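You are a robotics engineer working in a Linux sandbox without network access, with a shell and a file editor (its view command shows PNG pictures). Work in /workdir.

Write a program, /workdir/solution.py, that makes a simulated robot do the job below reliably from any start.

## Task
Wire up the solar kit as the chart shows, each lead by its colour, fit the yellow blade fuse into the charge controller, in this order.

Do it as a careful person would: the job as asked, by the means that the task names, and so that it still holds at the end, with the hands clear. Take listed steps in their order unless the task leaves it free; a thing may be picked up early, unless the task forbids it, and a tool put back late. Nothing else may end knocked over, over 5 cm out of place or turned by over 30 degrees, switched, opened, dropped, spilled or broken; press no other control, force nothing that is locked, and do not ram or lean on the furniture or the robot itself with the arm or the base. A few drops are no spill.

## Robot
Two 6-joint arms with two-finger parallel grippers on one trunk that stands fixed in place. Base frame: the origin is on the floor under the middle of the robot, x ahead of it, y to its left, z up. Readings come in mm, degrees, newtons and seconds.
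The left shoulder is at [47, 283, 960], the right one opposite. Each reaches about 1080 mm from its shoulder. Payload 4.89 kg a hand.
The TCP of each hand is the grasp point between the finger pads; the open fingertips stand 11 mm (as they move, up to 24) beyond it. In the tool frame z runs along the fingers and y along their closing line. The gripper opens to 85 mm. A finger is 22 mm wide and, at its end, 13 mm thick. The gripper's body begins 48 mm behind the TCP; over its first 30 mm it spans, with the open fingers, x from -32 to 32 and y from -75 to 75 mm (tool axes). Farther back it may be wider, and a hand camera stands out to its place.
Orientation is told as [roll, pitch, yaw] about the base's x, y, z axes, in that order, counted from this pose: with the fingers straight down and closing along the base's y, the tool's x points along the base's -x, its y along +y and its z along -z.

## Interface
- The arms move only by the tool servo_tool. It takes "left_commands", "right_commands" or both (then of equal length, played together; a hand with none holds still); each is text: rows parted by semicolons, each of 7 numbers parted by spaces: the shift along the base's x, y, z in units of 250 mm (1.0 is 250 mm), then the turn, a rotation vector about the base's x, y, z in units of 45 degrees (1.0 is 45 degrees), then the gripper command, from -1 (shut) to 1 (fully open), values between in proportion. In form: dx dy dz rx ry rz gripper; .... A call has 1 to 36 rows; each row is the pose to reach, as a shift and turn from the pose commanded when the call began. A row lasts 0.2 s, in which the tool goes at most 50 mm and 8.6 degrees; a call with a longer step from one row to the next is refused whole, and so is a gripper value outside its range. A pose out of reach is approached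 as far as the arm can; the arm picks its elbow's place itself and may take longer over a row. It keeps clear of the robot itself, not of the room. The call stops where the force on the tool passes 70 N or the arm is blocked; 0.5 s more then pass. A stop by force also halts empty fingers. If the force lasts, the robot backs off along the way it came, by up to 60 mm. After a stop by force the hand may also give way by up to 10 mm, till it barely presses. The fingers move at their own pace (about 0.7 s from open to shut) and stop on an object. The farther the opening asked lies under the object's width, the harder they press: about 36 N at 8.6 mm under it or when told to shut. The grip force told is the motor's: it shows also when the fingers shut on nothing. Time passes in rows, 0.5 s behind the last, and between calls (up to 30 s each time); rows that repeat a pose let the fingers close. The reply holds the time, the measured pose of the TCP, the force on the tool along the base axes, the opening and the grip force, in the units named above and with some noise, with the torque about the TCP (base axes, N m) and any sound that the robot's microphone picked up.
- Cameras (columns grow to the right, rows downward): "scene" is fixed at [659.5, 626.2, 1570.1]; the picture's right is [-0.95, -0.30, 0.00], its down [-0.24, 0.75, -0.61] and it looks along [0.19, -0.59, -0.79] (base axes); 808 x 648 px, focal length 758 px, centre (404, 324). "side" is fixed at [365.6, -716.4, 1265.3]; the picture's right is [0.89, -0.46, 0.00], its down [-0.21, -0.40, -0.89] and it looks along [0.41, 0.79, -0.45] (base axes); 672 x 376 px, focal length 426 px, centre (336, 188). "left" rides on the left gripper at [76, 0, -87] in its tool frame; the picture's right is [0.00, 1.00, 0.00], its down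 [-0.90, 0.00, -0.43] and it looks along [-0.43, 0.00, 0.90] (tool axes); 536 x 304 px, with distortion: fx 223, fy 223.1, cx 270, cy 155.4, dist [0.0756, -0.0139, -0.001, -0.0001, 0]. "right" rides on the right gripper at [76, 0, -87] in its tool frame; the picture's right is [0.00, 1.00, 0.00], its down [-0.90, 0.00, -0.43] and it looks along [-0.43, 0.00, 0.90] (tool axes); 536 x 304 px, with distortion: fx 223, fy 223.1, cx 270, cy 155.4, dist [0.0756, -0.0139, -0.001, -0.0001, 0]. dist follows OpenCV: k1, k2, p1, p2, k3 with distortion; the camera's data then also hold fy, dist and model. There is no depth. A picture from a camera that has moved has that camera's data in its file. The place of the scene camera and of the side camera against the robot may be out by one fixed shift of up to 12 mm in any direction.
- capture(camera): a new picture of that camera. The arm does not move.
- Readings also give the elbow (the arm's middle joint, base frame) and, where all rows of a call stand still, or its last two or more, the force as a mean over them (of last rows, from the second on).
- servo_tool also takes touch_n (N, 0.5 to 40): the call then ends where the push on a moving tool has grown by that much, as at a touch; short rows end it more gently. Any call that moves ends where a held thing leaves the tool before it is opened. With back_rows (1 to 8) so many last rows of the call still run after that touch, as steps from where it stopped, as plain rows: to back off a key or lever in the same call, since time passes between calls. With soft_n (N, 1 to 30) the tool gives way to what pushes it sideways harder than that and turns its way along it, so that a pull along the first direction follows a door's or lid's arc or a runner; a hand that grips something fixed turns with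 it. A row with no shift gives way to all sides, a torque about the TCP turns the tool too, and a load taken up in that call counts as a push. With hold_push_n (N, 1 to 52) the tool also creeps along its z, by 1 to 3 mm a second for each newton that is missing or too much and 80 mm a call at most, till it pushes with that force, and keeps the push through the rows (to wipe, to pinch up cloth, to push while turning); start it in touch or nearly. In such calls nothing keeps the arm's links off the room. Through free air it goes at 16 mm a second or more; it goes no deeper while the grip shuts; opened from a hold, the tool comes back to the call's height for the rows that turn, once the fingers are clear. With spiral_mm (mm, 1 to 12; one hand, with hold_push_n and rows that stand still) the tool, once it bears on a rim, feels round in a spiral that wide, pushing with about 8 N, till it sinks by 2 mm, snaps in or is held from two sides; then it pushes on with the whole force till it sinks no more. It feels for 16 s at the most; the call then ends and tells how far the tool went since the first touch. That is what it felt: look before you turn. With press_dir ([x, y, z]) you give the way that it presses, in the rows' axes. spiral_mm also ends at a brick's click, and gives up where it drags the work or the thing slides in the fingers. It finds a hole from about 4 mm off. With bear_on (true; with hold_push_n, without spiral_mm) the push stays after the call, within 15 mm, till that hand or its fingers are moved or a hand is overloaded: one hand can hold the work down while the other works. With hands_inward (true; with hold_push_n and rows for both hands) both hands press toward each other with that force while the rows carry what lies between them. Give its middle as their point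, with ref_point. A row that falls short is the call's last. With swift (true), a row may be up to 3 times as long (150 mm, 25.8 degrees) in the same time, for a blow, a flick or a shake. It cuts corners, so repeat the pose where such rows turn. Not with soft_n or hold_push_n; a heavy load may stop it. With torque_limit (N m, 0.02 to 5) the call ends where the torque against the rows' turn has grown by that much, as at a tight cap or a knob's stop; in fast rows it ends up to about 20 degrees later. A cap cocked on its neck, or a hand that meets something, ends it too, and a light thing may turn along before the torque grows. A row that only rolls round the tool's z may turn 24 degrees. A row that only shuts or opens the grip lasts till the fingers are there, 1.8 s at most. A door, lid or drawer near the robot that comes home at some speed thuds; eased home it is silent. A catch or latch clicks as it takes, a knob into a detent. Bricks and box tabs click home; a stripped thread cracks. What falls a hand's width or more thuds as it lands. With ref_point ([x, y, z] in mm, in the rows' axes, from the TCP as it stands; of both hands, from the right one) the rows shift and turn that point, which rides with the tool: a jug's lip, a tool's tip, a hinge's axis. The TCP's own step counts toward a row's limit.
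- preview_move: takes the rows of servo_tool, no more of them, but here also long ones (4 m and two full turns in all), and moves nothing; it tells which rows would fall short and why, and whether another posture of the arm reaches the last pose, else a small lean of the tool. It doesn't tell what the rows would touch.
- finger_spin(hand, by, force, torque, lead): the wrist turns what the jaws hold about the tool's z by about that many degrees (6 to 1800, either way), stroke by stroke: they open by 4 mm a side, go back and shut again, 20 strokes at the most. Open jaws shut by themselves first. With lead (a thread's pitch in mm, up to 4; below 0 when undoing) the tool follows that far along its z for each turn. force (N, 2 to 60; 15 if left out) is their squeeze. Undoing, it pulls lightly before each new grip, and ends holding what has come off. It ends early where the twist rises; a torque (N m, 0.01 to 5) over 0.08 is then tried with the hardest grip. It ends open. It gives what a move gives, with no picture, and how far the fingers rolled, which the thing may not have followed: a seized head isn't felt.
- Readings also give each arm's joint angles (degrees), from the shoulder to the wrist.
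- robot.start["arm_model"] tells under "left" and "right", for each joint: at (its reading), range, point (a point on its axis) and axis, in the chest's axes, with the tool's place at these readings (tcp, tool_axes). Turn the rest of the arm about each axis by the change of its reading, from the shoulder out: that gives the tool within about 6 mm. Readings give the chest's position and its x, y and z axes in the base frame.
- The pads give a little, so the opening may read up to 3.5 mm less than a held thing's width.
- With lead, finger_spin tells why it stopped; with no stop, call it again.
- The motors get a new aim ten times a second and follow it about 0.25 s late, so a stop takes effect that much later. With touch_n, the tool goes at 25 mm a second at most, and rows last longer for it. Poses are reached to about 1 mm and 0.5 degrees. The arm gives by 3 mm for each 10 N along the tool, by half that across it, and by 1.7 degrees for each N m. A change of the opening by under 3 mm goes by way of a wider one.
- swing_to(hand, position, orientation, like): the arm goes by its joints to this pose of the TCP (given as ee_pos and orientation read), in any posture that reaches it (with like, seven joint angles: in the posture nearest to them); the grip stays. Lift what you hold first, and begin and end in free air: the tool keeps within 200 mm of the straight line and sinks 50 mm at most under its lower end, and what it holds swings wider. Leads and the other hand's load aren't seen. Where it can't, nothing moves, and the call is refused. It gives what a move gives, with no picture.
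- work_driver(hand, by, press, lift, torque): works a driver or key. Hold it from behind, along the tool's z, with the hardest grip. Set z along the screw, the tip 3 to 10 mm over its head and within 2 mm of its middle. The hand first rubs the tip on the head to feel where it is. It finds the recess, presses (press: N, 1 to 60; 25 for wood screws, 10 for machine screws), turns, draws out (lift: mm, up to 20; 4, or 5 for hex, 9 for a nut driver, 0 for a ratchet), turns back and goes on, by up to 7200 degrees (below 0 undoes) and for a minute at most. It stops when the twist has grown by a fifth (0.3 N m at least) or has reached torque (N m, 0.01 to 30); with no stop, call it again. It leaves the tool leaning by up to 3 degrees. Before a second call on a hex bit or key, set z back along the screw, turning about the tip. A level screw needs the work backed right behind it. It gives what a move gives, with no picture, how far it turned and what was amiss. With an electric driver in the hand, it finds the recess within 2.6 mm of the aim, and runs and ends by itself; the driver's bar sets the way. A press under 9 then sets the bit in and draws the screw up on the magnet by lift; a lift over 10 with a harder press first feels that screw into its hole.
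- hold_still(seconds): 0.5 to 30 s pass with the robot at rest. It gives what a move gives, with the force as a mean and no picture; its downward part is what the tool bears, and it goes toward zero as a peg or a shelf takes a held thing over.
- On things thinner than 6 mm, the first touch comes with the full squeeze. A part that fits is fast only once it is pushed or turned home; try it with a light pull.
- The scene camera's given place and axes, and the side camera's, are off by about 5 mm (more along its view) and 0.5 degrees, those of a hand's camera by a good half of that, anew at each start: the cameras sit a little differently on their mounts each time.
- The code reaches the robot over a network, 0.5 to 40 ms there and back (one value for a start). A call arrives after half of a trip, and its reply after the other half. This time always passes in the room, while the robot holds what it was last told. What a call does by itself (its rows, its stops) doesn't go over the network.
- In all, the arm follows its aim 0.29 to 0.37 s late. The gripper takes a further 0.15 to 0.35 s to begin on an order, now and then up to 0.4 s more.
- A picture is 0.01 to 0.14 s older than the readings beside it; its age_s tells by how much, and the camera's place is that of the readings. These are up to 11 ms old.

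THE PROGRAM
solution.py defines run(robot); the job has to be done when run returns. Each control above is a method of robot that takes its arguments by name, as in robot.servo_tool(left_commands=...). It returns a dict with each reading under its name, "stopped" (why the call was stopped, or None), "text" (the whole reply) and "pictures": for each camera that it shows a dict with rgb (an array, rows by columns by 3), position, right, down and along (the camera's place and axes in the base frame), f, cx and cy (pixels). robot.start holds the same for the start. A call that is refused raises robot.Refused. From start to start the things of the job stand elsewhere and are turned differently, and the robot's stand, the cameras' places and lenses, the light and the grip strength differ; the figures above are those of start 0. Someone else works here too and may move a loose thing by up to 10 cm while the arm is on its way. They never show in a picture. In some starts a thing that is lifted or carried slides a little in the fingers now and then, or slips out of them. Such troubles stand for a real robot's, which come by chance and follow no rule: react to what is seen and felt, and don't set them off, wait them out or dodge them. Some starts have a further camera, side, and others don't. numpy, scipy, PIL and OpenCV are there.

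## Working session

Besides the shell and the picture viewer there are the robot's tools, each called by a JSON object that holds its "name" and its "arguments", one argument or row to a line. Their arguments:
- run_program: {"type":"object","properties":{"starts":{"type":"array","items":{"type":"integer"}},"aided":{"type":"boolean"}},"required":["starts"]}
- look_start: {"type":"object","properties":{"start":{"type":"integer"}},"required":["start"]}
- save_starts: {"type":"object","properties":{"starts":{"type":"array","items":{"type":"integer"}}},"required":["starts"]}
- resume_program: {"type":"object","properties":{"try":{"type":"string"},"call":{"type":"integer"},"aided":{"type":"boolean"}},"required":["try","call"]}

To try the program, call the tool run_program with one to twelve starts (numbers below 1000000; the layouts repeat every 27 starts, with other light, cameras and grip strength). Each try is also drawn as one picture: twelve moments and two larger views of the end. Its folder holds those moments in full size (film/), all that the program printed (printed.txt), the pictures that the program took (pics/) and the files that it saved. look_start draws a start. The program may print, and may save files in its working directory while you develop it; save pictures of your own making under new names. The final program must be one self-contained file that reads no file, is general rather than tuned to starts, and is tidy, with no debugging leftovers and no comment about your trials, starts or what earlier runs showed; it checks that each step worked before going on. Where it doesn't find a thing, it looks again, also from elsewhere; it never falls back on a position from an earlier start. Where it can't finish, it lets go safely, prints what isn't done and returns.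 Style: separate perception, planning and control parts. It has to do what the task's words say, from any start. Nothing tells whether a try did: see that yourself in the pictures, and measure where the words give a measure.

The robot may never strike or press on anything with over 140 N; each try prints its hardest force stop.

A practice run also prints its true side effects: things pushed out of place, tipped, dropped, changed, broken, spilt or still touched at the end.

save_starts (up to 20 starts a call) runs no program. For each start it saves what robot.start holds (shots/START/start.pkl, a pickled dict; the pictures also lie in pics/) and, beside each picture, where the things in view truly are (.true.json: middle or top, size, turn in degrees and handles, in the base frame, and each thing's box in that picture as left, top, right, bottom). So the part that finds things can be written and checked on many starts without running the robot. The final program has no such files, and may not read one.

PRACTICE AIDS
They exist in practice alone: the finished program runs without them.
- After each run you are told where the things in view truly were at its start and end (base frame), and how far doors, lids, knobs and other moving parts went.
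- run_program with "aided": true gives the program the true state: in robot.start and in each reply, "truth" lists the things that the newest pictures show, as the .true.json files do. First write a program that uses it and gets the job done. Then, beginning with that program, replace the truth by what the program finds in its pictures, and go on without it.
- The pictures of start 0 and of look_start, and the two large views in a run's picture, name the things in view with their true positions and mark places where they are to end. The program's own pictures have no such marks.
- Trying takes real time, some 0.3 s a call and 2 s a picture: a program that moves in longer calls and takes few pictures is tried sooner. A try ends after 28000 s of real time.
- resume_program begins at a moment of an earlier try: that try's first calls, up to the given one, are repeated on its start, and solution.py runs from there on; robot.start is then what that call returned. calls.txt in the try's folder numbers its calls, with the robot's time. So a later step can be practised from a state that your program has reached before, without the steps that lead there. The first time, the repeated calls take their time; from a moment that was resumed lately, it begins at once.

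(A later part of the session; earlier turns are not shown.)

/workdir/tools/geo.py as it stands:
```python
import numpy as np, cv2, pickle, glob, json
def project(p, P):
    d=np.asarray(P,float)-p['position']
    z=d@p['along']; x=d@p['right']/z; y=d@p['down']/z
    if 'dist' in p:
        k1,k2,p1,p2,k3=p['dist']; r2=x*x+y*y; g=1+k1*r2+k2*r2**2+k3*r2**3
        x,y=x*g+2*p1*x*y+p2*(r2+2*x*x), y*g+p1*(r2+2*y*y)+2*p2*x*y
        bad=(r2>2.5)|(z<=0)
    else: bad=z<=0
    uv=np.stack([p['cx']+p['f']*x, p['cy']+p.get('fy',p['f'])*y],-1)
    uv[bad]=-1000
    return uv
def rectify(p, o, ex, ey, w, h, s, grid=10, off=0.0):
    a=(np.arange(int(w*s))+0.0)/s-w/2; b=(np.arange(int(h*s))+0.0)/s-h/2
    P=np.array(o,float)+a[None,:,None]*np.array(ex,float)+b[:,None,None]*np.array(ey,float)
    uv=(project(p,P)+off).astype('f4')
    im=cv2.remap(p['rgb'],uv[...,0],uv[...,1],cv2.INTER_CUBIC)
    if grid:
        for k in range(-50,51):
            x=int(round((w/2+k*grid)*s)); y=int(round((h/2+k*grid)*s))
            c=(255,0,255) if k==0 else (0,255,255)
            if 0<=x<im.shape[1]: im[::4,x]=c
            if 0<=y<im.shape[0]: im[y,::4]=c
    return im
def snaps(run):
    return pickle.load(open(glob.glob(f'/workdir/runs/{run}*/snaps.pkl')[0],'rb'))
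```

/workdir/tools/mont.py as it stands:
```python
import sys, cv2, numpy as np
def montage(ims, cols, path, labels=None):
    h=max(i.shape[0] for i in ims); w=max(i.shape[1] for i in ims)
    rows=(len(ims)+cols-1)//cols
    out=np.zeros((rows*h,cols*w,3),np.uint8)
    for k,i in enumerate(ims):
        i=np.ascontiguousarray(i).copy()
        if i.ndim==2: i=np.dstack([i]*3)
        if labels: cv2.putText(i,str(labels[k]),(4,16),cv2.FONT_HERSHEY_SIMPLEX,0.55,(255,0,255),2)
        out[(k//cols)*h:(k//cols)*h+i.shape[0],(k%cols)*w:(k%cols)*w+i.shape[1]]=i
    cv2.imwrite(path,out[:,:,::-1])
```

View /workdir/tmp/a.png

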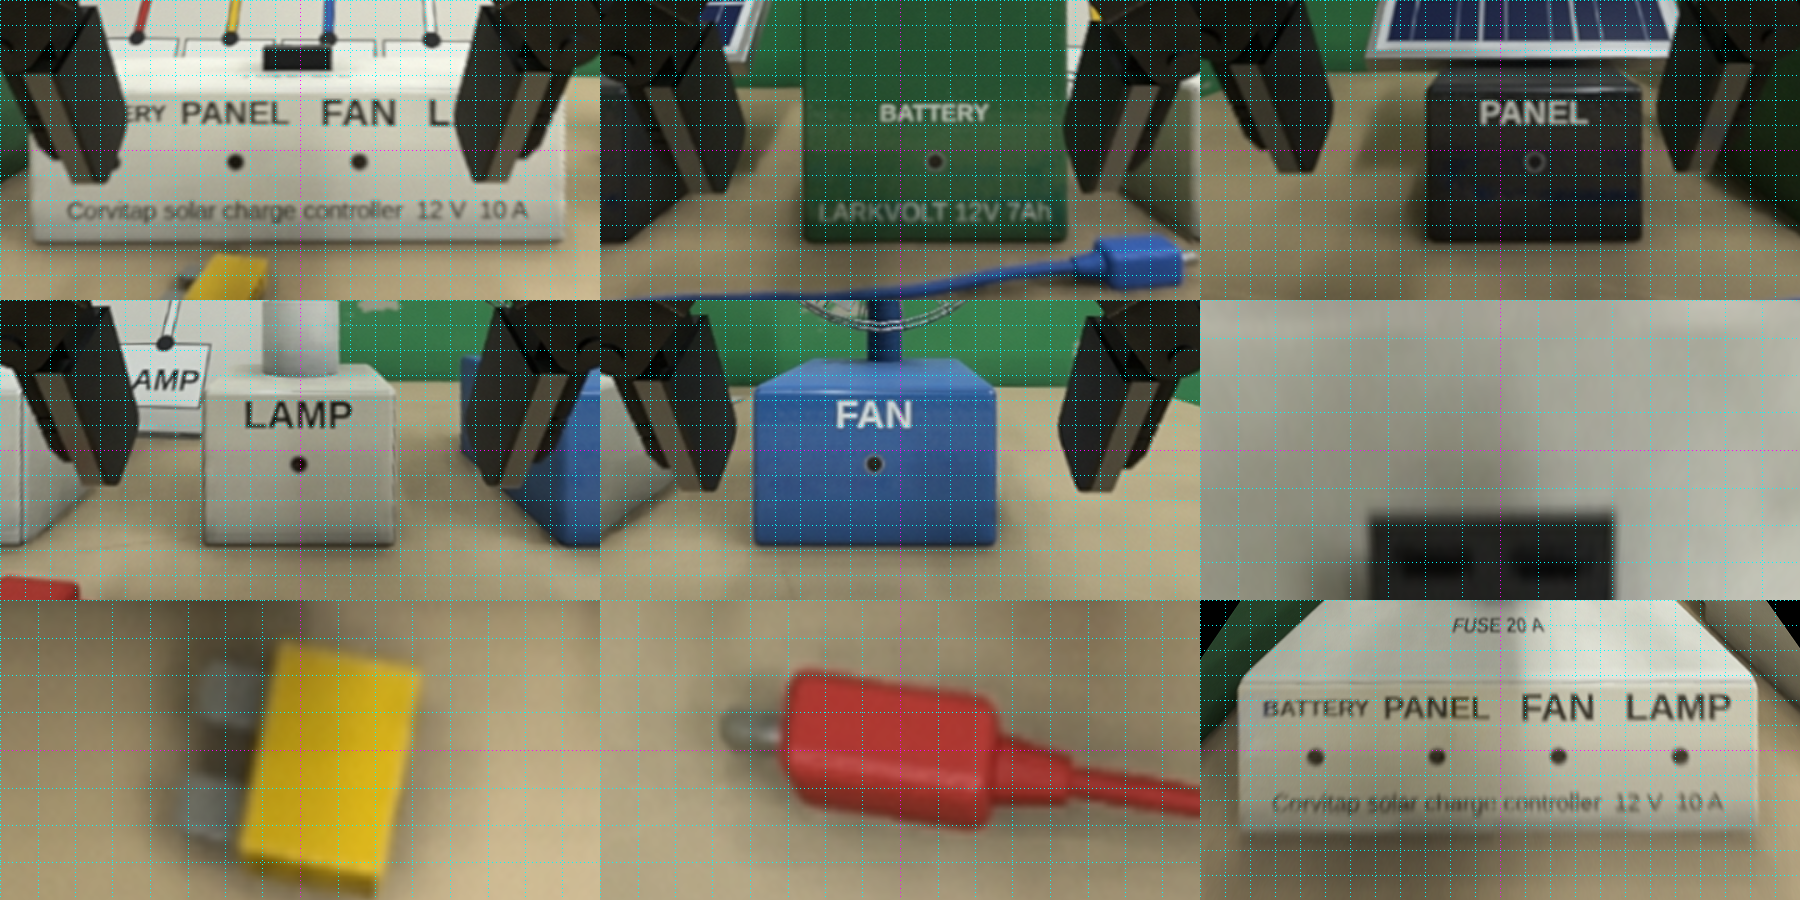

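```bash
cd /workdir
cat > exp/base.py <<'EOF'
import math, pickle, time
import numpy as np, cv2
from scipy.spatial.transform import Rotation as Rot

DOWN = np.diag([-1.0, 1.0, -1.0])
def rot(axis, deg): return Rot.from_euler(axis, deg, degrees=True).as_matrix()
def tool_R(yaw, tilt=0.0, roll=0.0):
    """fingers lean toward heading yaw by tilt; camera behind"""
    return rot('z', yaw) @ rot('x', roll) @ rot('y', -tilt) @ DOWN
def rpy_R(o): return Rot.from_euler('xyz', o, degrees=True).as_matrix() @ DOWN
def R_rpy(R): return Rot.from_matrix(R @ DOWN.T).as_euler('xyz', degrees=True)
def txt(rows): return '; '.join(' '.join('%.5f' % v for v in row) for row in rows)
class Bot:
    def __init__(s, robot):
        s.r = robot; s.last = robot.start; s.grip = {h: (1.0 if robot.start[h+'_opening']>80 else (-1 if robot.start[h+'_grasp_force']>5 else robot.start[h+'_opening']/42.5-1)) for h in ('left','right')}; s.n = 0; s.log=[]
        s.cmd={h:s.pose(h) for h in ('left','right')}
    def pose(s, h): return np.array(s.last[h+'_ee_pos'], float), rpy_R(s.last[h+'_orientation'])
    def note(s, r):
        s.last = r; return r
    def move(s, h, p=None, R=None, width=None, step=30.0, turn=8.0, hold=2, **kw):
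        p0, R0 = s.cmd[h]
        p = p0 if p is None else np.array(p, float); R = R0 if R is None else R
        if width is not None: s.grip[h] = float(np.clip(width/42.5-1, -1, 1))
        rv = Rot.from_matrix(R @ R0.T).as_rotvec(degrees=True)
        n = max(1, math.ceil(np.linalg.norm(p-p0)/step), math.ceil(np.linalg.norm(rv)/turn))
        done = 0
        while done < n:
            m = min(n-done, 36-hold)
            rows = [np.r_[(p-p0)*k/n/250, rv*k/n/45, s.grip[h]] for k in range(1, m+1)]
            rows += [rows[-1]]*hold
            r = s.note(s.r.servo_tool(**{h+'_commands': txt(rows)}, **kw))
            done += m
            if r['stopped']: print('STOP', r['stopped']); break
        s.cmd[h] = s.pose(h) if (r['stopped'] or 'hold_push_n' in kw) else (p,R)
        return r
    def shift(s, h, d, **kw): return s.move(h, s.cmd[h][0]+np.array(d,float), **kw)
    def snap(s, cam, name=''):
        r = s.r.capture(camera=cam)
        pic = dict(r['pictures'][cam]); pic['name']=name; pic['cam']=cam; pic['truth']=r.get('truth')
        pic['state']={k:v for k,v in s.last.items() if k not in ('pictures','text','arm_model','truth')}
        s.log.append(pic); pickle.dump(s.log, open('snaps.pkl','wb'))
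        return pic
    def show(s, h, tag=''):
        l=s.last
        extra={k:v for k,v in l.items() if not k.startswith(('left_','right_','chest')) and k not in ('pictures','text','arm_model','truth','stopped','clock') and 'joints allow' not in k}
        print(tag, l['clock'], h, l[h+'_ee_pos'], 'err', (np.array(l[h+'_ee_pos'])-s.cmd[h][0]).round(1), l[h+'_orientation'], 'F', l[h+'_ft_force'], 'M', l[h+'_moment'], 'open', l[h+'_opening'], l[h+'_grasp_force'], 'stop', l['stopped'], extra)
    def truth(s, name):
        return [(t['centre'],t.get('yaw'),t.get('tilt')) for t in s.last.get('truth',[]) if name in t['name']]
EOF
cat > exp/e2.py <<'EOF'
def aim(target, dist, yaw, tilt, roll=0):
    R=tool_R(yaw,tilt,roll)
    cam=np.array(target,float)-R@np.array([-0.43,0,0.903])*dist
    return cam-R@np.array([76,0,-87.]),R
def run(robot):
    b = Bot(robot); t0=time.time()
    y0 = 50
    b.move('right', [450,-450,1100], tool_R(0,0))
    h='left'
    for k,(d,yaw,tilt,roll) in enumerate([(260,0,10,0),(200,0,35,0),(220,-35,30,0),(220,35,30,0),(200,0,20,20),(200,0,20,-20),(170,0,40,0)]):
        b.move(h,*aim([882,y0,785],d,yaw,tilt,roll)); b.show(h,'cal'); b.snap(h,'cal%d'%k)
    b.snap('scene','s0'); b.snap('side','s1')
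    print('real',time.time()-t0)
    b.move(h,[760,50,880],tool_R(0,0),width=0); b.snap(h,'shut')
    b.move(h,[760,50,775]); b.shift(h,[0,0,-20],touch_n=3,step=2); b.show(h,'table')
    b.shift(h,[0,0,0]); b.show(h,'rest')
    b.shift(h,[0,0,60])
    R=tool_R(-100,25)
    G=np.array([811,190,740+1.5])   # low corner
    tcp=G-R@np.array([11,0,23.5])-rot('z',-100)@np.array([6,0,0])
    b.move(h,tcp+[0,0,70],R,width=28); b.show(h,'pre'); b.snap(h,'pre')
    b.move(h,tcp,R); b.show(h,'down'); b.snap(h,'down')
    b.move(h,width=0,hold=4); b.show(h,'shut'); b.snap(h,'grip'); print(b.truth('blue barrel'))
    b.shift(h,[0,0,80]); b.show(h,'lift'); b.snap(h,'lift'); print(b.truth('blue barrel'))
    R2=tool_R(0,25); off=R.T@(np.array([811,190,747])-tcp)
    S=np.array([882,y0-25,775.])
    b.move(h,S-[24+25,0,-50]-R2@off,R2); b.show(h,'carry')
    b.move(h,S-[24+10,0,0]-R2@off,R2); b.show(h,'front'); b.snap(h,'front'); b.snap('scene','front'); print(b.truth('blue barrel'))
    b.shift(h,[25,0,0],touch_n=3,step=2); b.show(h,'touch'); b.snap(h,'touch'); print(b.truth('blue barrel'))
    r=b.move(h,hold=5,hold_push_n=20,spiral_mm=5,press_dir=[1,0,0]); b.show(h,'spiral'); b.snap(h,'spiral'); print(b.truth('blue barrel'))
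    for i in range(3):
        b.shift(h,[-0.7,0,0],hold=3); b.show(h,'pull')
    b.move(h,width=28,hold=3); b.shift(h,[-20,0,50]); b.snap(h,'left'); b.snap('scene','end'); print(b.truth('blue barrel'))
    print('real',time.time()-t0)
EOF
cat exp/base.py exp/e2.py > solution.py
```

```text
(no output)
```

{"name": "run_program", "arguments": {
  "starts": [1],
  "aided": true
}}

```text
start 1: the program ran to its end; ended at 59 s after 46 calls; force stops 0; side effects: none; picture: runs/004_start1/film.png
truly, at the start (base frame, mm): yellow kit lead middle [682.0, -243.0, 743.0]; yellow barrel plug middle [655.0, -83.0, 747.0], turned 92.0 degrees; yellow barrel plug middle [699.0, -81.0, 747.0], turned 77.0 degrees; red kit lead middle [785.0, -245.0, 743.0]; red barrel plug middle [788.0, -83.0, 747.0], turned 109.0 degrees; red barrel plug middle [831.0, -90.0, 747.0], turned 58.0 degrees; white kit lead middle [608.0, 382.0, 742.0]; white barrel plug middle [660.0, 228.0, 747.0], turned 160.0 degrees; white barrel plug middle [699.0, 248.0, 747.0], turned 169.0 degrees; blue kit lead middle [813.0, 352.0, 743.0]; blue barrel plug middle [811.0, 190.0, 747.0], turned 114.0 degrees; blue barrel plug middle [855.0, 195.0, 747.0], turned 94.0 degrees; yellow blade fuse middle [844.0, 78.0, 744.0], turned -12.0 degrees; charge controller middle [941.0, 50.0, 779.0], turned -90.0 degrees; fuse rest middle [657.0, 46.0, 748.0], turned -103.0 degrees
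truly, at the end (base frame, mm): yellow kit lead middle [682.0, -243.0, 743.0]; yellow barrel plug middle [655.0, -83.0, 747.0], turned 92.0 degrees; yellow barrel plug middle [699.0, -81.0, 747.0], turned 77.0 degrees; red kit lead middle [785.0, -245.0, 743.0]; red barrel plug middle [788.0, -83.0, 747.0], turned 109.0 degrees; red barrel plug middle [831.0, -90.0, 747.0], turned 58.0 degrees; white kit lead middle [607.0, 381.0, 742.0]; white barrel plug middle [660.0, 228.0, 747.0], turned 160.0 degrees; white barrel plug middle [683.0, 239.0, 747.0], turned 169.0 degrees; blue kit lead middle [776.0, 202.0, 749.0]; blue barrel plug middle [865.0, 25.0, 776.0], turned -14.0 degrees; blue barrel plug middle [859.0, 193.0, 747.0], turned -11.0 degrees; yellow blade fuse middle [844.0, 78.0, 744.0], turned -12.0 degrees; charge controller middle [941.0, 50.0, 779.0], turned -90.0 degrees; fuse rest middle [657.0, 46.0, 748.0], turned -103.0 degrees; wiring chart middle [1156.0, 59.0, 873.0], turned -97.0 degrees
 747.0], 94.0, 90)]
lift 39.4 left [813.1, 195.1, 846.4] err [ 1.1 -0.8 -1. ] [0.0, -24.9, -99.7] F [0.6, 0.1, -0.2] M [-0.01, -0.02, 0.02] open 13.9 32.7 stop None {}
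[([812.0, 189.0, 826.0], -135.0, 90), ([855.0, 195.0, 747.0], 5.0, 90)]
carry 43.1 left [826.9, 25.9, 845.7] err [-0.1  0.9  0.3] [0.1, -24.9, 0.0] F [-0.3, 0.8, -0.5] M [0.01, 0.03, 0.0] open 13.9 32.9 stop None {}
front 44.6 left [841.5, 25.0, 792.8] err [-0.5  0.  -2.6] [0.1, -24.9, 0.0] F [0.1, 0.4, -0.1] M [-0.02, -0.03, -0.01] open 13.9 33.1 stop None {}
[([847.0, 25.0, 773.0], -41.0, 90), ([859.0, 193.0, 747.0], -14.0, 90)]
STOP stopped in row 7 (left hand): the force on the tool changed by as much as was asked; the commanded pose now lies on the row's line, as far along as the tool got
touch 46.7 left [850.8, 24.8, 795.0] err [0. 0. 0.] [0.0, -24.9, -0.1] F [0.2, -1.1, -0.2] M [-0.03, -0.01, -0.05] open 13.9 32.9 stop stopped in row 7 (left hand): the force on the tool changed by as much as was asked; the commanded pose now lies on the row's line, as far along as the tool got {'stopped in row 7 (left hand)': "the force on the tool changed by as much as was asked; the commanded pose now lies on the row's line, as far along as the tool got"}
[([856.0, 25.0, 775.0], -33.0, 90), ([859.0, 193.0, 747.0], -13.0, 90)]
STOP stopped in row 6 (left hand): it sank and bears again, or is held from two sides; the commanded pose is now the measured one
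spiral 50.7 left [860.9, 24.4, 796.7] err [0. 0. 0.] [0.6, -21.0, 0.2] F [-3.6, 0.4, 1.9] M [0.06, 0.03, -0.1] open 13.9 32.8 stop stopped in row 6 (left hand): it sank and bears again, or is held from two sides; the commanded pose is now the measured one {'the left tool went since the first touch': [7.5, -0.5, 1.5], 'heard': 'snap', 'stopped in row 6 (left hand)': 'it sank and bears again, or is held from two sides; the commanded pose is now the measured one'}
[([865.0, 25.0, 776.0], -8.0, 86), ([859.0, 193.0, 747.0], -12.0, 90)]
pull 52.3 left [860.9, 24.4, 796.7] err [0.7 0.  0. ] [0.5, -21.1, 0.2] F [-0.7, 0.7, 2.7] M [0.04, -0.04, -0.05] open 13.9 33.4 stop None {}
pull 53.8 left [860.8, 24.4, 796.6] err [ 1.3  0.  -0.1] [0.5, -21.4, 0.3] F [4.1, -0.5, 2.2] M [-0.08, -0.2, -0.07] open 13.9 33.3 stop None {}
pull 55.2 left [860.8, 24.4, 796.6] err [ 2.   0.  -0.1] [0.5, -21.3, 0.3] F [5.7, -0.5, 0.9] M [-0.01, -0.16, -0.09] open 13.9 32.7 stop None {}
[([865.0, 25.0, 776.0], -14.0, 87), ([859.0, 193.0, 747.0], -11.0, 90)]
real 113.86795401573181
```

```bash
cd /workdir; R=$(ls -d runs/* | tail -1); cut -c1-500 $R/printed.txt; python3 - $R <<'EOF'
import pickle,sys,cv2,glob
sys.path.insert(0,'tools')
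from mont import montage
L=pickle.load(open(sys.argv[1]+'/snaps.pkl','rb'))
H=[p for p in L if p['cam']=='left']
montage([p['rgb'] for p in H],4,'tmp/a.png',[p['name'] for p in H])
EOF
```

```text
cal 7.3 left [819.6, 50.3, 921.6] err [-1.5  0.3 -2.7] [-0.1, -9.7, 0.2] F [-0.3, -0.4, -0.8] M [0.0, 0.01, 0.0] open 85.3 0.0 stop None {}
cal 9.2 left [820.6, 50.9, 854.7] err [ 0.5  0.9 -1.2] [0.2, -34.8, 0.0] F [1.0, 0.2, 0.3] M [-0.01, 0.01, -0.01] open 85.3 0.0 stop None {}
cal 11.4 left [822.4, 91.4, 872.5] err [-0.7  0.1  0.1] [0.0, -30.3, -34.8] F [0.0, 0.7, 1.0] M [0.05, -0.03, -0.04] open 85.3 0.0 stop None {}
cal 14.3 left [823.4, 8.1, 872.6] err [ 0.3 -0.6  0.2] [-0.2, -30.0, 34.9] F [0.0, -0.1, -0.2] M [-0.03, 0.01, 0.0] open 85.3 0.1 stop None {}
cal 16.4 left [840.6, 20.2, 864.9] err [ 0.  -0.9  0.5] [21.0, -18.5, -6.9] F [0.0, 0.7, -0.2] M [0.0, 0.01, 0.02] open 85.3 0.0 stop None {}
cal 18.6 left [841.2, 77.8, 863.7] err [ 0.6 -1.1 -0.7] [-21.2, -18.9, 7.3] F [-1.0, 0.4, 0.7] M [-0.02, -0.02, 0.02] open 85.3 0.1 stop None {}
cal 20.5 left [841.5, 48.3, 837.8] err [ 0.  -1.7 -0. ] [-0.2, -39.9, -0.1] F [-0.7, 0.5, -0.1] M [0.01, 0.01, -0.02] open 85.3 0.2 stop None {}
real 31.879772424697876
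STOP stopped in row 9 (left hand): the force on the tool changed by as much as was asked; the commanded pose now lies on the row's line, as far along as the tool got
table 27.1 left [759.7, 49.6, 763.9] err [0. 0. 0.] [0.0, -0.1, -0.2] F [1.0, 0.1, 0.8] M [-0.04, 0.0, 0.0] open 0.1 25.8 stop stopped in row 9 (left hand): the force on the tool changed by as much as was asked; the commanded pose now lies on the row's line, as far along as the tool got {'stopped in row 9 (left hand)': "the force on the tool changed by as much as was asked; the commanded pose now lies on the row's line, as far along as the tool got"}
rest 28.3 left [759.0, 49.9, 764.0] err [-0.7  0.3  0.1] [0.0, -0.1, -0.2] F [0.2, 0.0, 0.0] M [0.02, 0.0, 0.01] open 0.1 25.8 stop None {}
pre 33.5 left [812.0, 195.9, 837.8] err [-0.   0.   0.4] [-0.1, -24.9, -99.7] F [-1.2, 1.1, 1.2] M [0.04, 0.0, 0.04] open 27.7 0.2 stop None {}
down 35.3 left [812.6, 196.1, 766.8] err [ 0.6  0.2 -0.6] [0.0, -24.9, -99.7] F [-0.1, -0.4, 0.4] M [0.01, -0.02, -0.01] open 27.7 0.0 stop None {}
shut 37.6 left [812.6, 196.1, 767.1] err [ 0.6  0.2 -0.3] [0.0, -24.9, -99.7] F [-0.4, 0.0, 0.8] M [-0.03, 0.01, 0.01] open 13.9 32.6 stop None {}
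[([812.0, 191.0, 747.0], -137.0, 90), ([855.0, 195.0, 747.0], 94.0, 90)]
lift 39.4 left [813.1, 195.1, 846.4] err [ 1.1 -0.8 -1. ] [0.0, -24.9, -99.7] F [0.6, 0.1, -0.2] M [-0.01, -0.02, 0.02] open 13.9 32.7 stop None {}
[([812.0, 189.0, 826.0], -135.0, 90), ([855.0, 195.0, 747.0], 5.0, 90)]
carry 43.1 left [826.9, 25.9, 845.7] err [-0.1  0.9  0.3] [0.1, -24.9, 0.0] F [-0.3, 0.8, -0.5] M [0.01, 0.03, 0.0] open 13.9 32.9 stop None {}
front 44.6 left [841.5, 25.0, 792.8] err [-0.5  0.  -2.6] [0.1, -24.9, 0.0] F [0.1, 0.4, -0.1] M [-0.02, -0.03, -0.01] open 13.9 33.1 stop None {}
[([847.0, 25.0, 773.0], -41.0, 90), ([859.0, 193.0, 747.0], -14.0, 90)]
STOP stopped in row 7 (left hand): the force on the tool changed by as much as was asked; the commanded pose now lies on the row's line, as far along as the tool got
touch 46.7 left [850.8, 24.8, 795.0] err [0. 0. 0.] [0.0, -24.9, -0.1] F [0.2, -1.1, -0.2] M [-0.03, -0.01, -0.05] open 13.9 32.9 stop stopped in row 7 (left hand): the force on the tool changed by as much as was asked; the commanded pose now lies on the row's line, as far along as the tool got {'stopped in row 7 (left hand)': "the force on the tool changed by as much as was asked; the commanded pose now lies on the row's line, as far along as the tool got"}
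[([856.0, 25.0, 775.0], -33.0, 90), ([859.0, 193.0, 747.0], -13.0, 90)]
STOP stopped in row 6 (left hand): it sank and bears again, or is held from two sides; the commanded pose is now the measured one
spiral 50.7 left [860.9, 24.4, 796.7] err [0. 0. 0.] [0.6, -21.0, 0.2] F [-3.6, 0.4, 1.9] M [0.06, 0.03, -0.1] open 13.9 32.8 stop stopped in row 6 (left hand): it sank and bears again, or is held from two sides; the commanded pose is now the measured one {'the left tool went since the first touch': [7.5, -0.5, 1.5], 'heard': 'snap', 'stopped in row 6 (left hand)': 'it sank and bears again, or is held from two sides; the commanded pose is now the measured one'}
[([865.0, 25.0, 776.0], -8.0, 86), ([859.0, 193.0, 747.0], -12.0, 90)]
pull 52.3 left [860.9, 24.4, 796.7] err [0.7 0.  0. ] [0.5, -21.1, 0.2] F [-0.7, 0.7, 2.7] M [0.04, -0.04, -0.05] open 13.9 33.4 stop None {}
pull 53.8 left [860.8, 24.4, 796.6] err [ 1.3  0.  -0.1] [0.5, -21.4, 0.3] F [4.1, -0.5, 2.2] M [-0.08, -0.2, -0.07] open 13.9 33.3 stop None {}
pull 55.2 left [860.8, 24.4, 796.6] err [ 2.   0.  -0.1] [0.5, -21.3, 0.3] F [5.7, -0.5, 0.9] M [-0.01, -0.16, -0.09] open 13.9 32.7 stop None {}
[([865.0, 25.0, 776.0], -14.0, 87), ([859.0, 193.0, 747.0], -11.0, 90)]
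real 113.86795401573181
```

View /workdir/tmp/a.png

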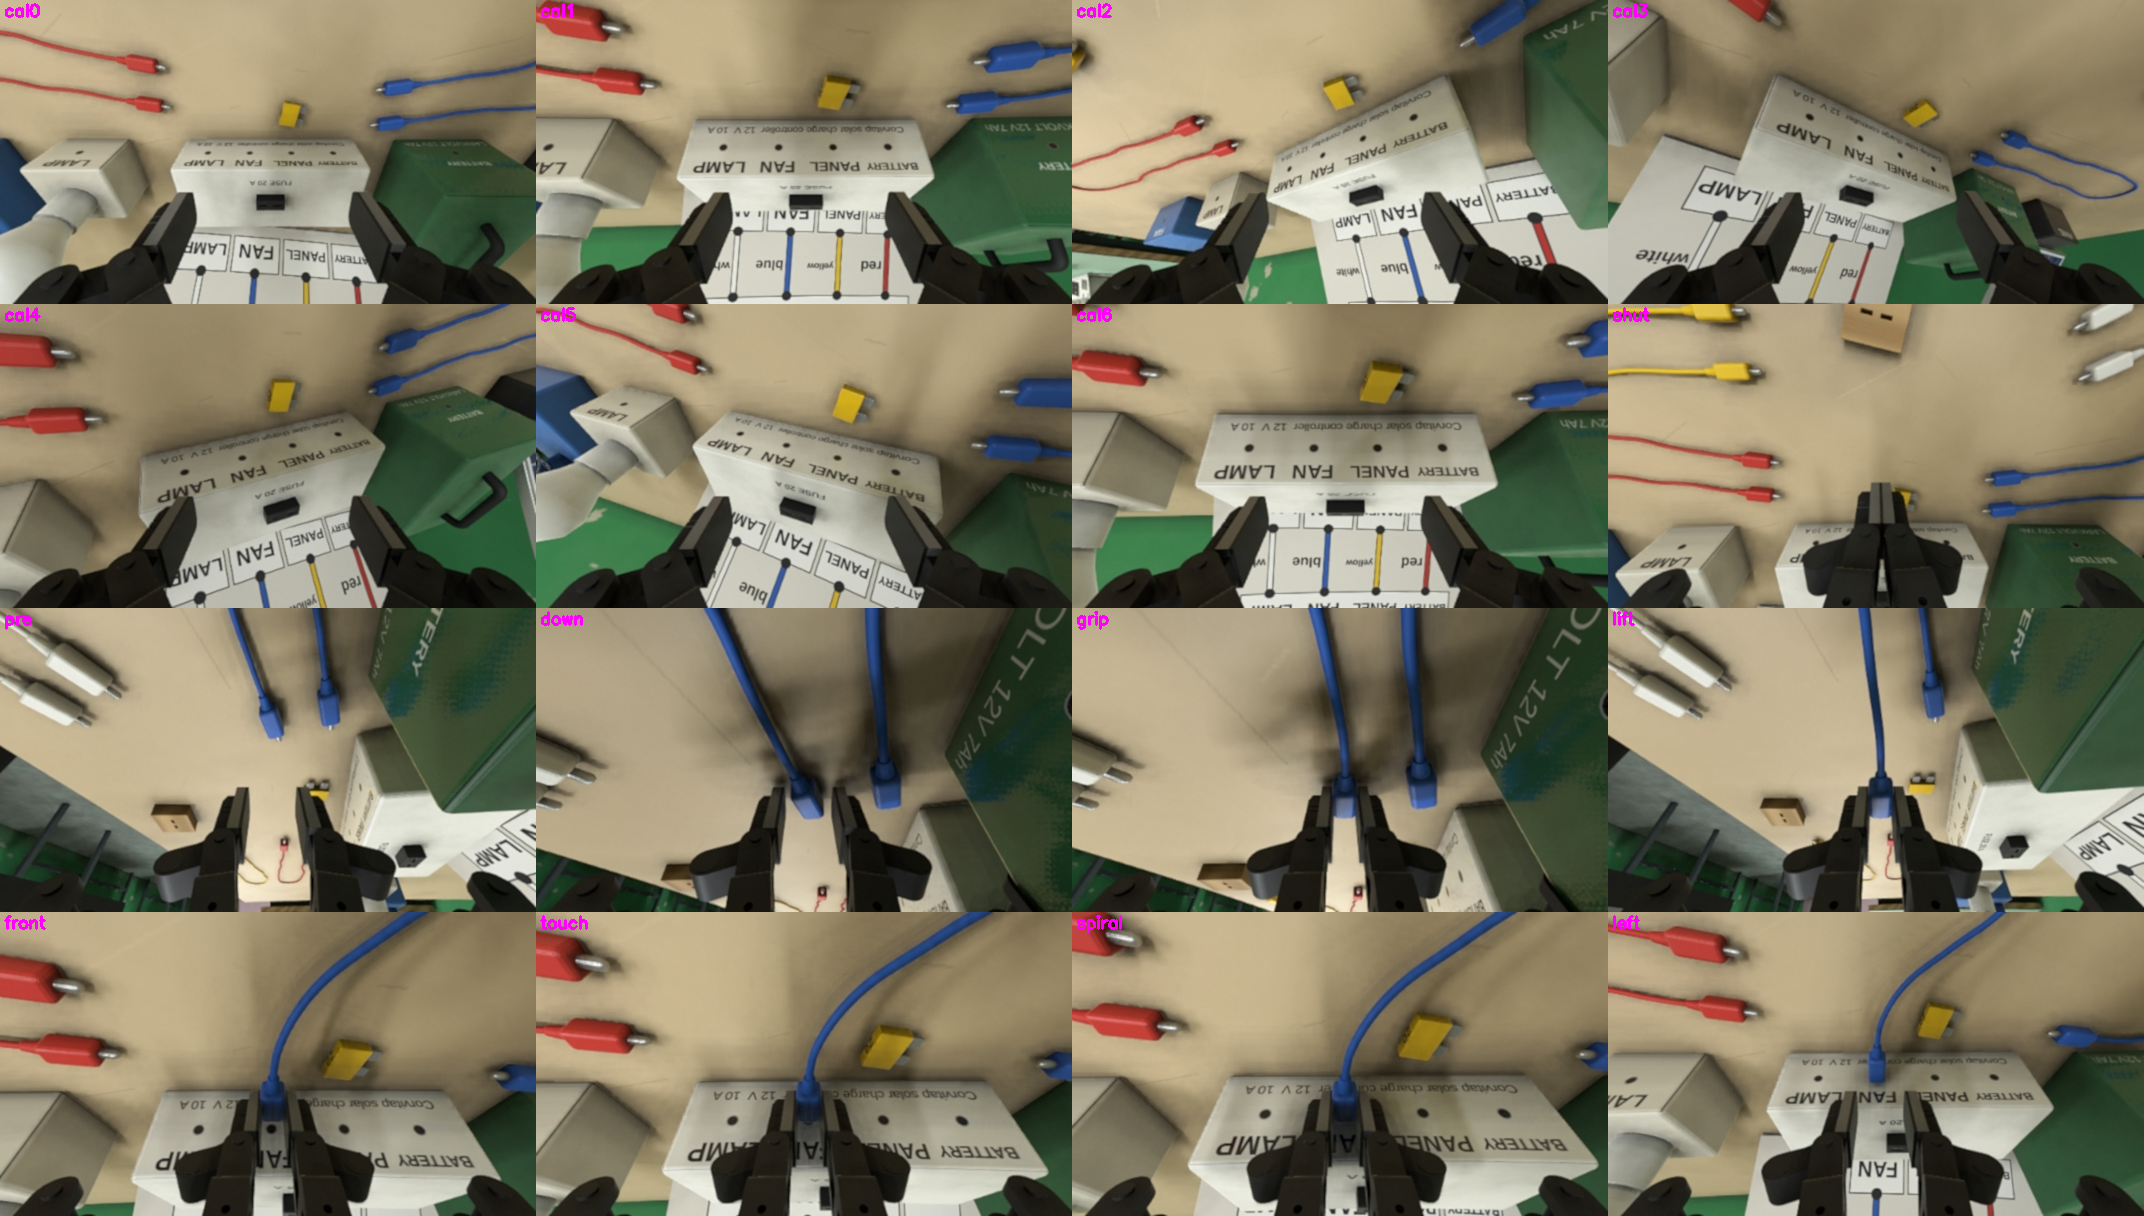

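```bash
cd /workdir; cat > tmp/ba.py <<'EOF'
import sys; sys.path.insert(0,'tools'); sys.path.insert(0,'exp')
from geo import *; from mont import montage; from base import *
from scipy.optimize import least_squares
L=snaps('004')
C=[p for p in L if p['name'].startswith('cal')]
S=np.array([[880,50+d,775.] for d in (75,25,-25,-75)])
obs=[]
for p in C:
    R=rpy_R(p['state']['left_orientation']); t=np.array(p['state']['left_ee_pos'])
    print(p['name'],(R.T@(p['position']-t)).round(2),(R.T@p['along']).round(4),(R.T@p['right']).round(4),p['age_s'])
    o=[]
    for s in S:
        im=rectify(p,s,[0,1,0],[0,0,1],24,24,4,grid=0).astype(float).mean(2)
        g=cv2.GaussianBlur(im,(0,0),6); y,x=np.unravel_index(np.argmin(g[20:-20,20:-20]),(56,56)); x+=20;y+=20
        yy,xx=np.mgrid[:96,:96]
        for _ in range(3):
            r=np.hypot(xx-x,yy-y); bg=np.median(im[(r>24)&(r<30)])
            w=np.clip(bg*0.85-im,0,None)*(r<24); x=(w*xx).sum()/w.sum(); y=(w*yy).sum()/w.sum()
        o.append(project(p,s+np.array([0,x/4-12,y/4-12])))
    obs.append(o)
obs=np.array(obs)
def cam(p,v):
    A=np.stack([p['right'],p['down'],p['along']],1); q=dict(p)
    q['position']=p['position']+A@v[:3]; B=A@Rot.from_rotvec(v[3:6],degrees=True).as_matrix()
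    q['right'],q['down'],q['along']=B.T; return q
for off in (0,-0.5):
  def res(v):
    return np.r_[np.concatenate([(project(cam(p,v),v[6:].reshape(4,3))+off-o).ravel() for p,o in zip(C,obs)])/0.15, v[:3]/3, v[3:6]/0.3]
  r=least_squares(res,np.r_[np.zeros(6),S.ravel()])
  print(off,r.x[:6].round(2),r.x[6:].reshape(4,3).round(2),'rms px',(r.fun[:-6].std()*0.15).round(3))
  print(np.sqrt(np.diag(np.linalg.inv(r.jac.T@r.jac)))[:9].round(2))
print((r.fun[:-6].reshape(7,8)*.15).round(2))
sc=[p for p in L if p['cam']!='left']
montage([p['rgb'] for p in sc],2,'tmp/a.png')
EOF
python3 tmp/ba.py
```

```text
cal0 [ 76.87   0.46 -88.01] [-4.303e-01  2.000e-04  9.027e-01] [ 1.e-04  1.e+00 -1.e-04] 0.035
cal1 [ 76.47   0.11 -87.62] [-4.301e-01  2.000e-04  9.028e-01] [-0.e+00  1.e+00 -4.e-04] 0.039
cal2 [ 76.74  -0.28 -87.93] [-0.4299  0.001   0.9029] [-0.      1.0001 -0.0011] 0.042
cal3 [ 76.08   0.57 -87.46] [-4.303e-01  9.000e-04  9.027e-01] [ 9.000e-04  9.999e-01 -4.000e-04] 0.033
cal4 [ 76.98   0.29 -87.57] [-0.4314  0.0018  0.9021] [ 9.0e-04  1.0e+00 -1.6e-03] 0.027
cal5 [ 7.682e+01  3.000e-02 -8.774e+01] [-0.4312  0.0011  0.9022] [ 5.e-04  1.e+00 -9.e-04] 0.03
cal6 [ 76.35   0.49 -87.82] [-4.316e-01  5.000e-04  9.021e-01] [-2.e-04  1.e+00 -7.e-04] 0.043
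0 [-1.1  -0.52 -3.81 -0.07  0.14 -0.01] [[878.98 125.44 775.77]
 [879.1   75.35 775.82]
 [879.24  25.27 775.84]
 [879.29 -24.84 775.92]] rms px 0.114
[0.27 0.27 0.85 0.06 0.06 0.23 0.22 0.33 0.3 ]
-0.5 [-1.09 -0.5  -3.79  0.05  0.01  0.01] [[879.02 125.38 775.81]
 [879.12  75.34 775.85]
 [879.25  25.27 775.86]
 [879.28 -24.91 775.92]] rms px 0.115
[0.27 0.27 0.84 0.06 0.06 0.23 0.22 0.33 0.3 ]
[[-0.14 -0.11 -0.12 -0.14 -0.03 -0.1  -0.09 -0.13]
 [ 0.13  0.14  0.09  0.1   0.08  0.12  0.07  0.12]
 [-0.09 -0.   -0.06 -0.01  0.01  0.01 -0.04  0.07]
 [ 0.05 -0.1   0.03 -0.1   0.06 -0.05 -0.05 -0.02]
 [ 0.04  0.05  0.13  0.07  0.13  0.1   0.2   0.06]
 [ 0.08  0.24  0.02  0.24 -0.03  0.15  0.02  0.1 ]
 [-0.1  -0.19 -0.1  -0.19 -0.17 -0.22 -0.13 -0.22]]
```

View /workdir/tmp/a.png

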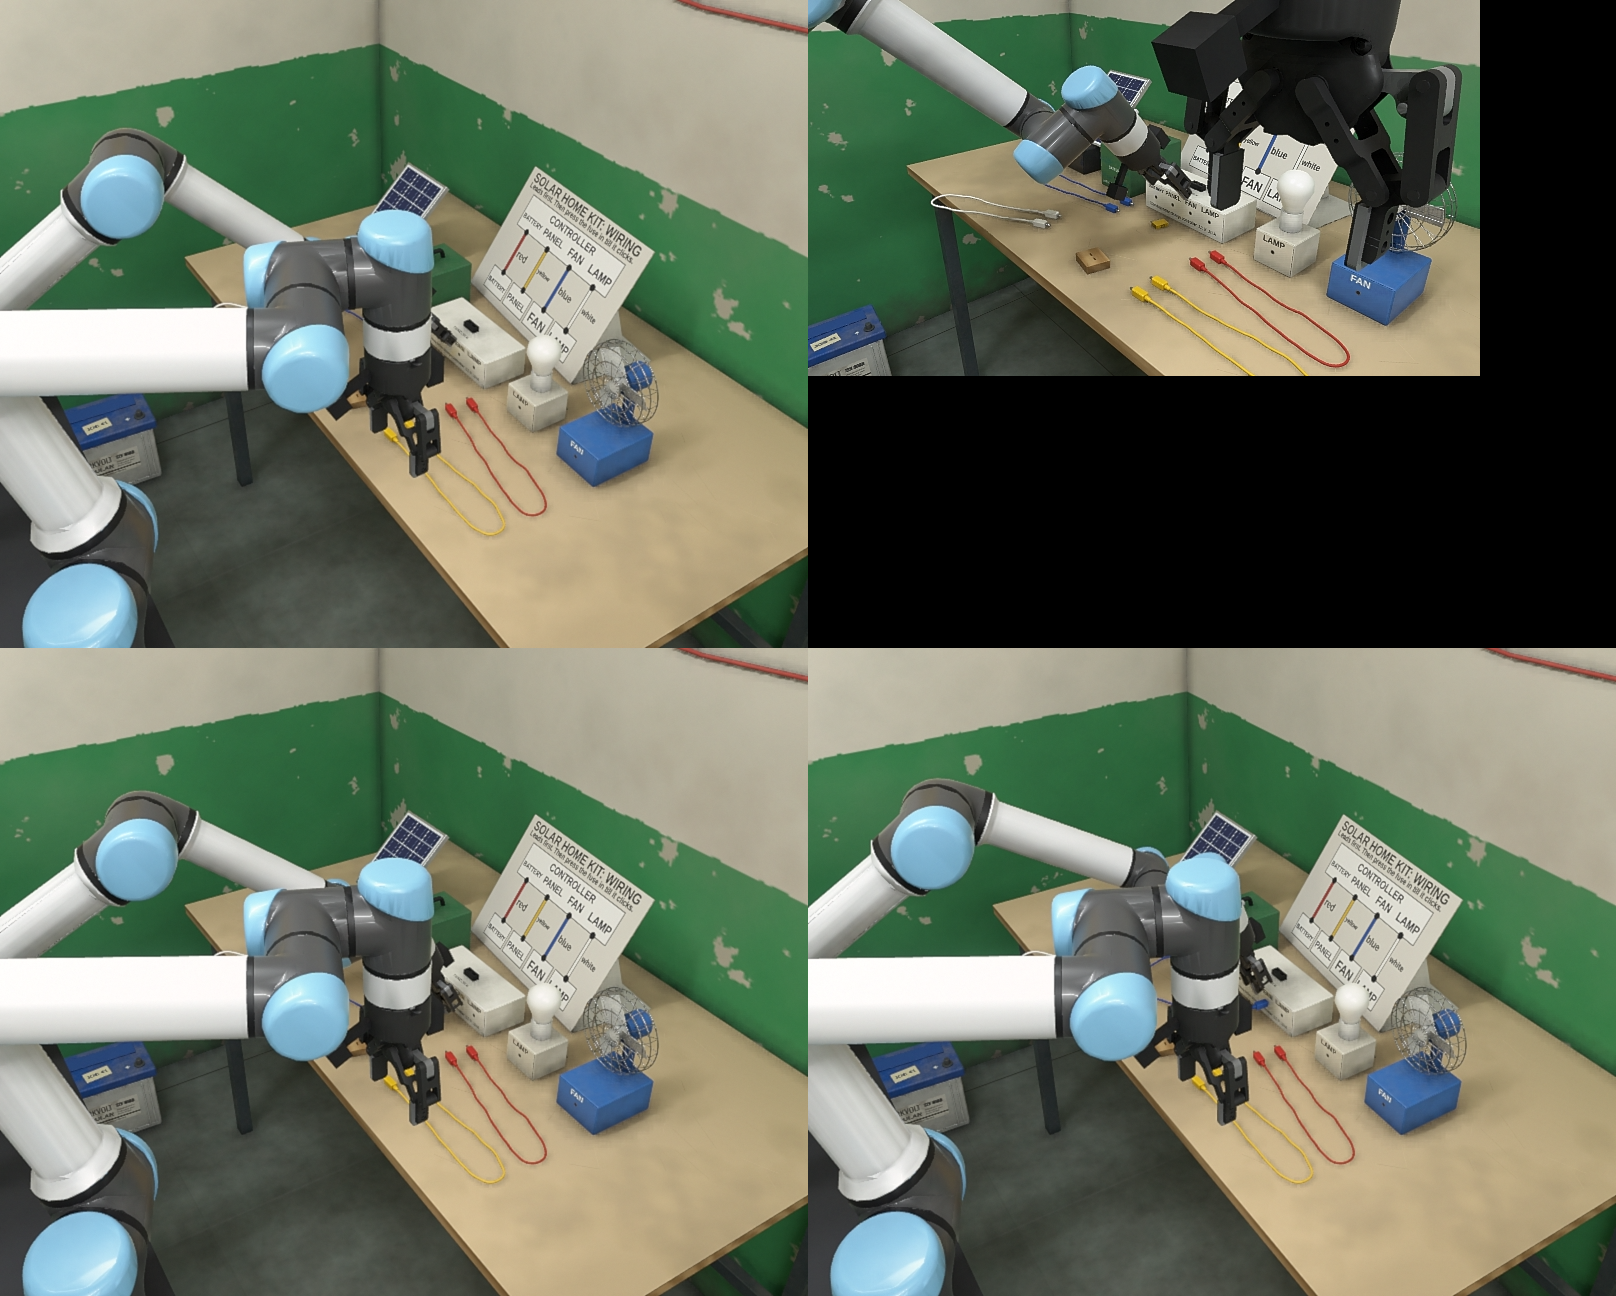

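```bash
cd /workdir; cat > tmp/m.py <<'EOF'
import sys; sys.path.insert(0,'tools'); sys.path.insert(0,'exp')
from geo import *; from mont import montage; from base import *
S={i:pickle.load(open(f'shots/{i}/start.pkl','rb')) for i in range(40)}
# views that look at a hand most nearly along y / x
c=[]
for i,s in S.items():
    for cam in ('scene','side'):
        p=s['pictures'][cam]
        for h in ('left','right'):
            t=np.array(s[h+'_ee_pos']); pts=t+np.array([[0,0,-20],[0,0,170],[-110,0,90],[80,0,120]])
            uv=project(p,pts); H,W=p['rgb'].shape[:2]
            if (uv>0).all() and (uv[:,0]<W).all() and (uv[:,1]<H).all():
                d=t+[0,0,90]-p['position']; r=np.linalg.norm(d); c.append((abs(d[1])/r,abs(d[0])/r,p['f']/r,i,cam,h))
c.sort(reverse=True); print(c[:6])
ims=[]
for _,_,_,i,cam,h in c[:3]:
    t=np.array(S[i][h+'_ee_pos'])
    im=rectify(S[i]['pictures'][cam],t+[0,0,120],[1,0,0],[0,0,-1],300,360,2,grid=20)
    ims.append(np.clip(255*(im/255.)**0.6,0,255).astype('u1'))
montage(ims,3,'tmp/a.png')
EOF
python3 tmp/m.py
```

```text
[(np.float64(0.9805171685425847), np.float64(0.19059958316404008), np.float64(0.40659474681465363), 39, 'side', 'left'), (np.float64(0.973146076333765), np.float64(0.1591714016465117), np.float64(0.37885727626923166), 34, 'side', 'left'), (np.float64(0.972611174508449), np.float64(0.08804439889813666), np.float64(0.6402229547348381), 10, 'scene', 'left'), (np.float64(0.9449118368923167), np.float64(0.18224783432829936), np.float64(0.7496541091716553), 31, 'scene', 'right'), (np.float64(0.9265337080856341), np.float64(0.37606533886796406), np.float64(0.3638092293038087), 6, 'side', 'left'), (np.float64(0.9242671008038053), np.float64(0.38125315007806526), np.float64(0.46916255390629175), 8, 'side', 'left')]
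```

View /workdir/tmp/a.png

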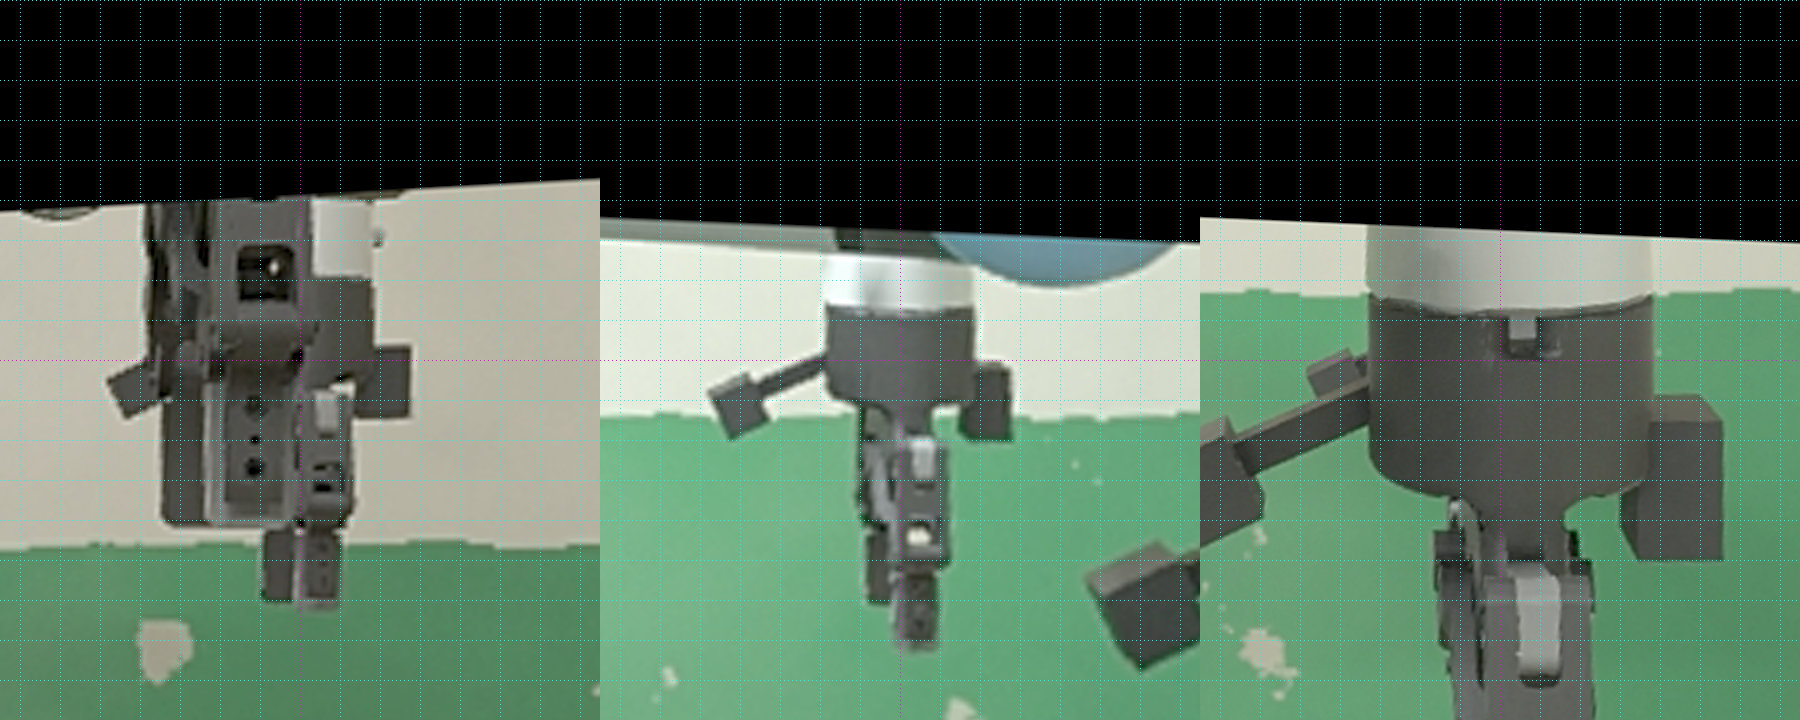

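```bash
cd /workdir; cat > tmp/m.py <<'EOF'
import sys; sys.path.insert(0,'tools'); sys.path.insert(0,'exp')
from geo import *; from mont import montage; from base import *
import itertools
def box(im,p,lo,hi,s,c=(255,0,255)):
    lo=np.array(lo,float);hi=np.array(hi,float)
    for ax in range(3):
        o=[a for a in range(3) if a!=ax]
        for b in itertools.product((0,1),repeat=2):
            P=np.zeros((12,3)); P[:,ax]=np.linspace(lo[ax],hi[ax],12)
            for a,bb in zip(o,b): P[:,a]=(lo,hi)[bb][a]
            uv=project(p,P)
            if (uv>-900).all(): cv2.polylines(im,[((uv+.5)*s-.5).round().astype('i4')],False,c,1)
B=dict(ctl=([880,-108,740],[1002,108,802]),hold=([922,-16,802],[938,16,818]),bat=([880,162,740],[1040,270,860]),pan=([880,343,740],[980,429,802]),pv=([890,300,860],[1040,470,1010]),
 lamp=([880,-258,740],[958,-182,802]),bulb=([888,-251,802],[950,-189,925]),fan=([880,-423,740],[1000,-327,802]),cage=([905,-445,830],[990,-305,985]))
ims=[]
for i,cam,y0 in [(0,'scene',50),(1,'side',50),(0,'side',50),(28,'scene',50),(27,'scene',50),(1,'scene',50)]:
    p=pickle.load(open(f'shots/{i}/start.pkl','rb'))['pictures'][cam]
    s=1.0 if cam=='scene' else 2.0
    im=cv2.resize(p['rgb'],None,fx=s,fy=s,interpolation=cv2.INTER_CUBIC)
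    for lo,hi in B.values(): box(im,p,np.add(lo,[0,y0,0]),np.add(hi,[0,y0,0]),s)
    if cam=='side': im=im[50:698,500:1308]
    ims.append(im)
montage(ims,3,'tmp/a.png')
EOF
python3 tmp/m.py
```

```text
(no output)
```

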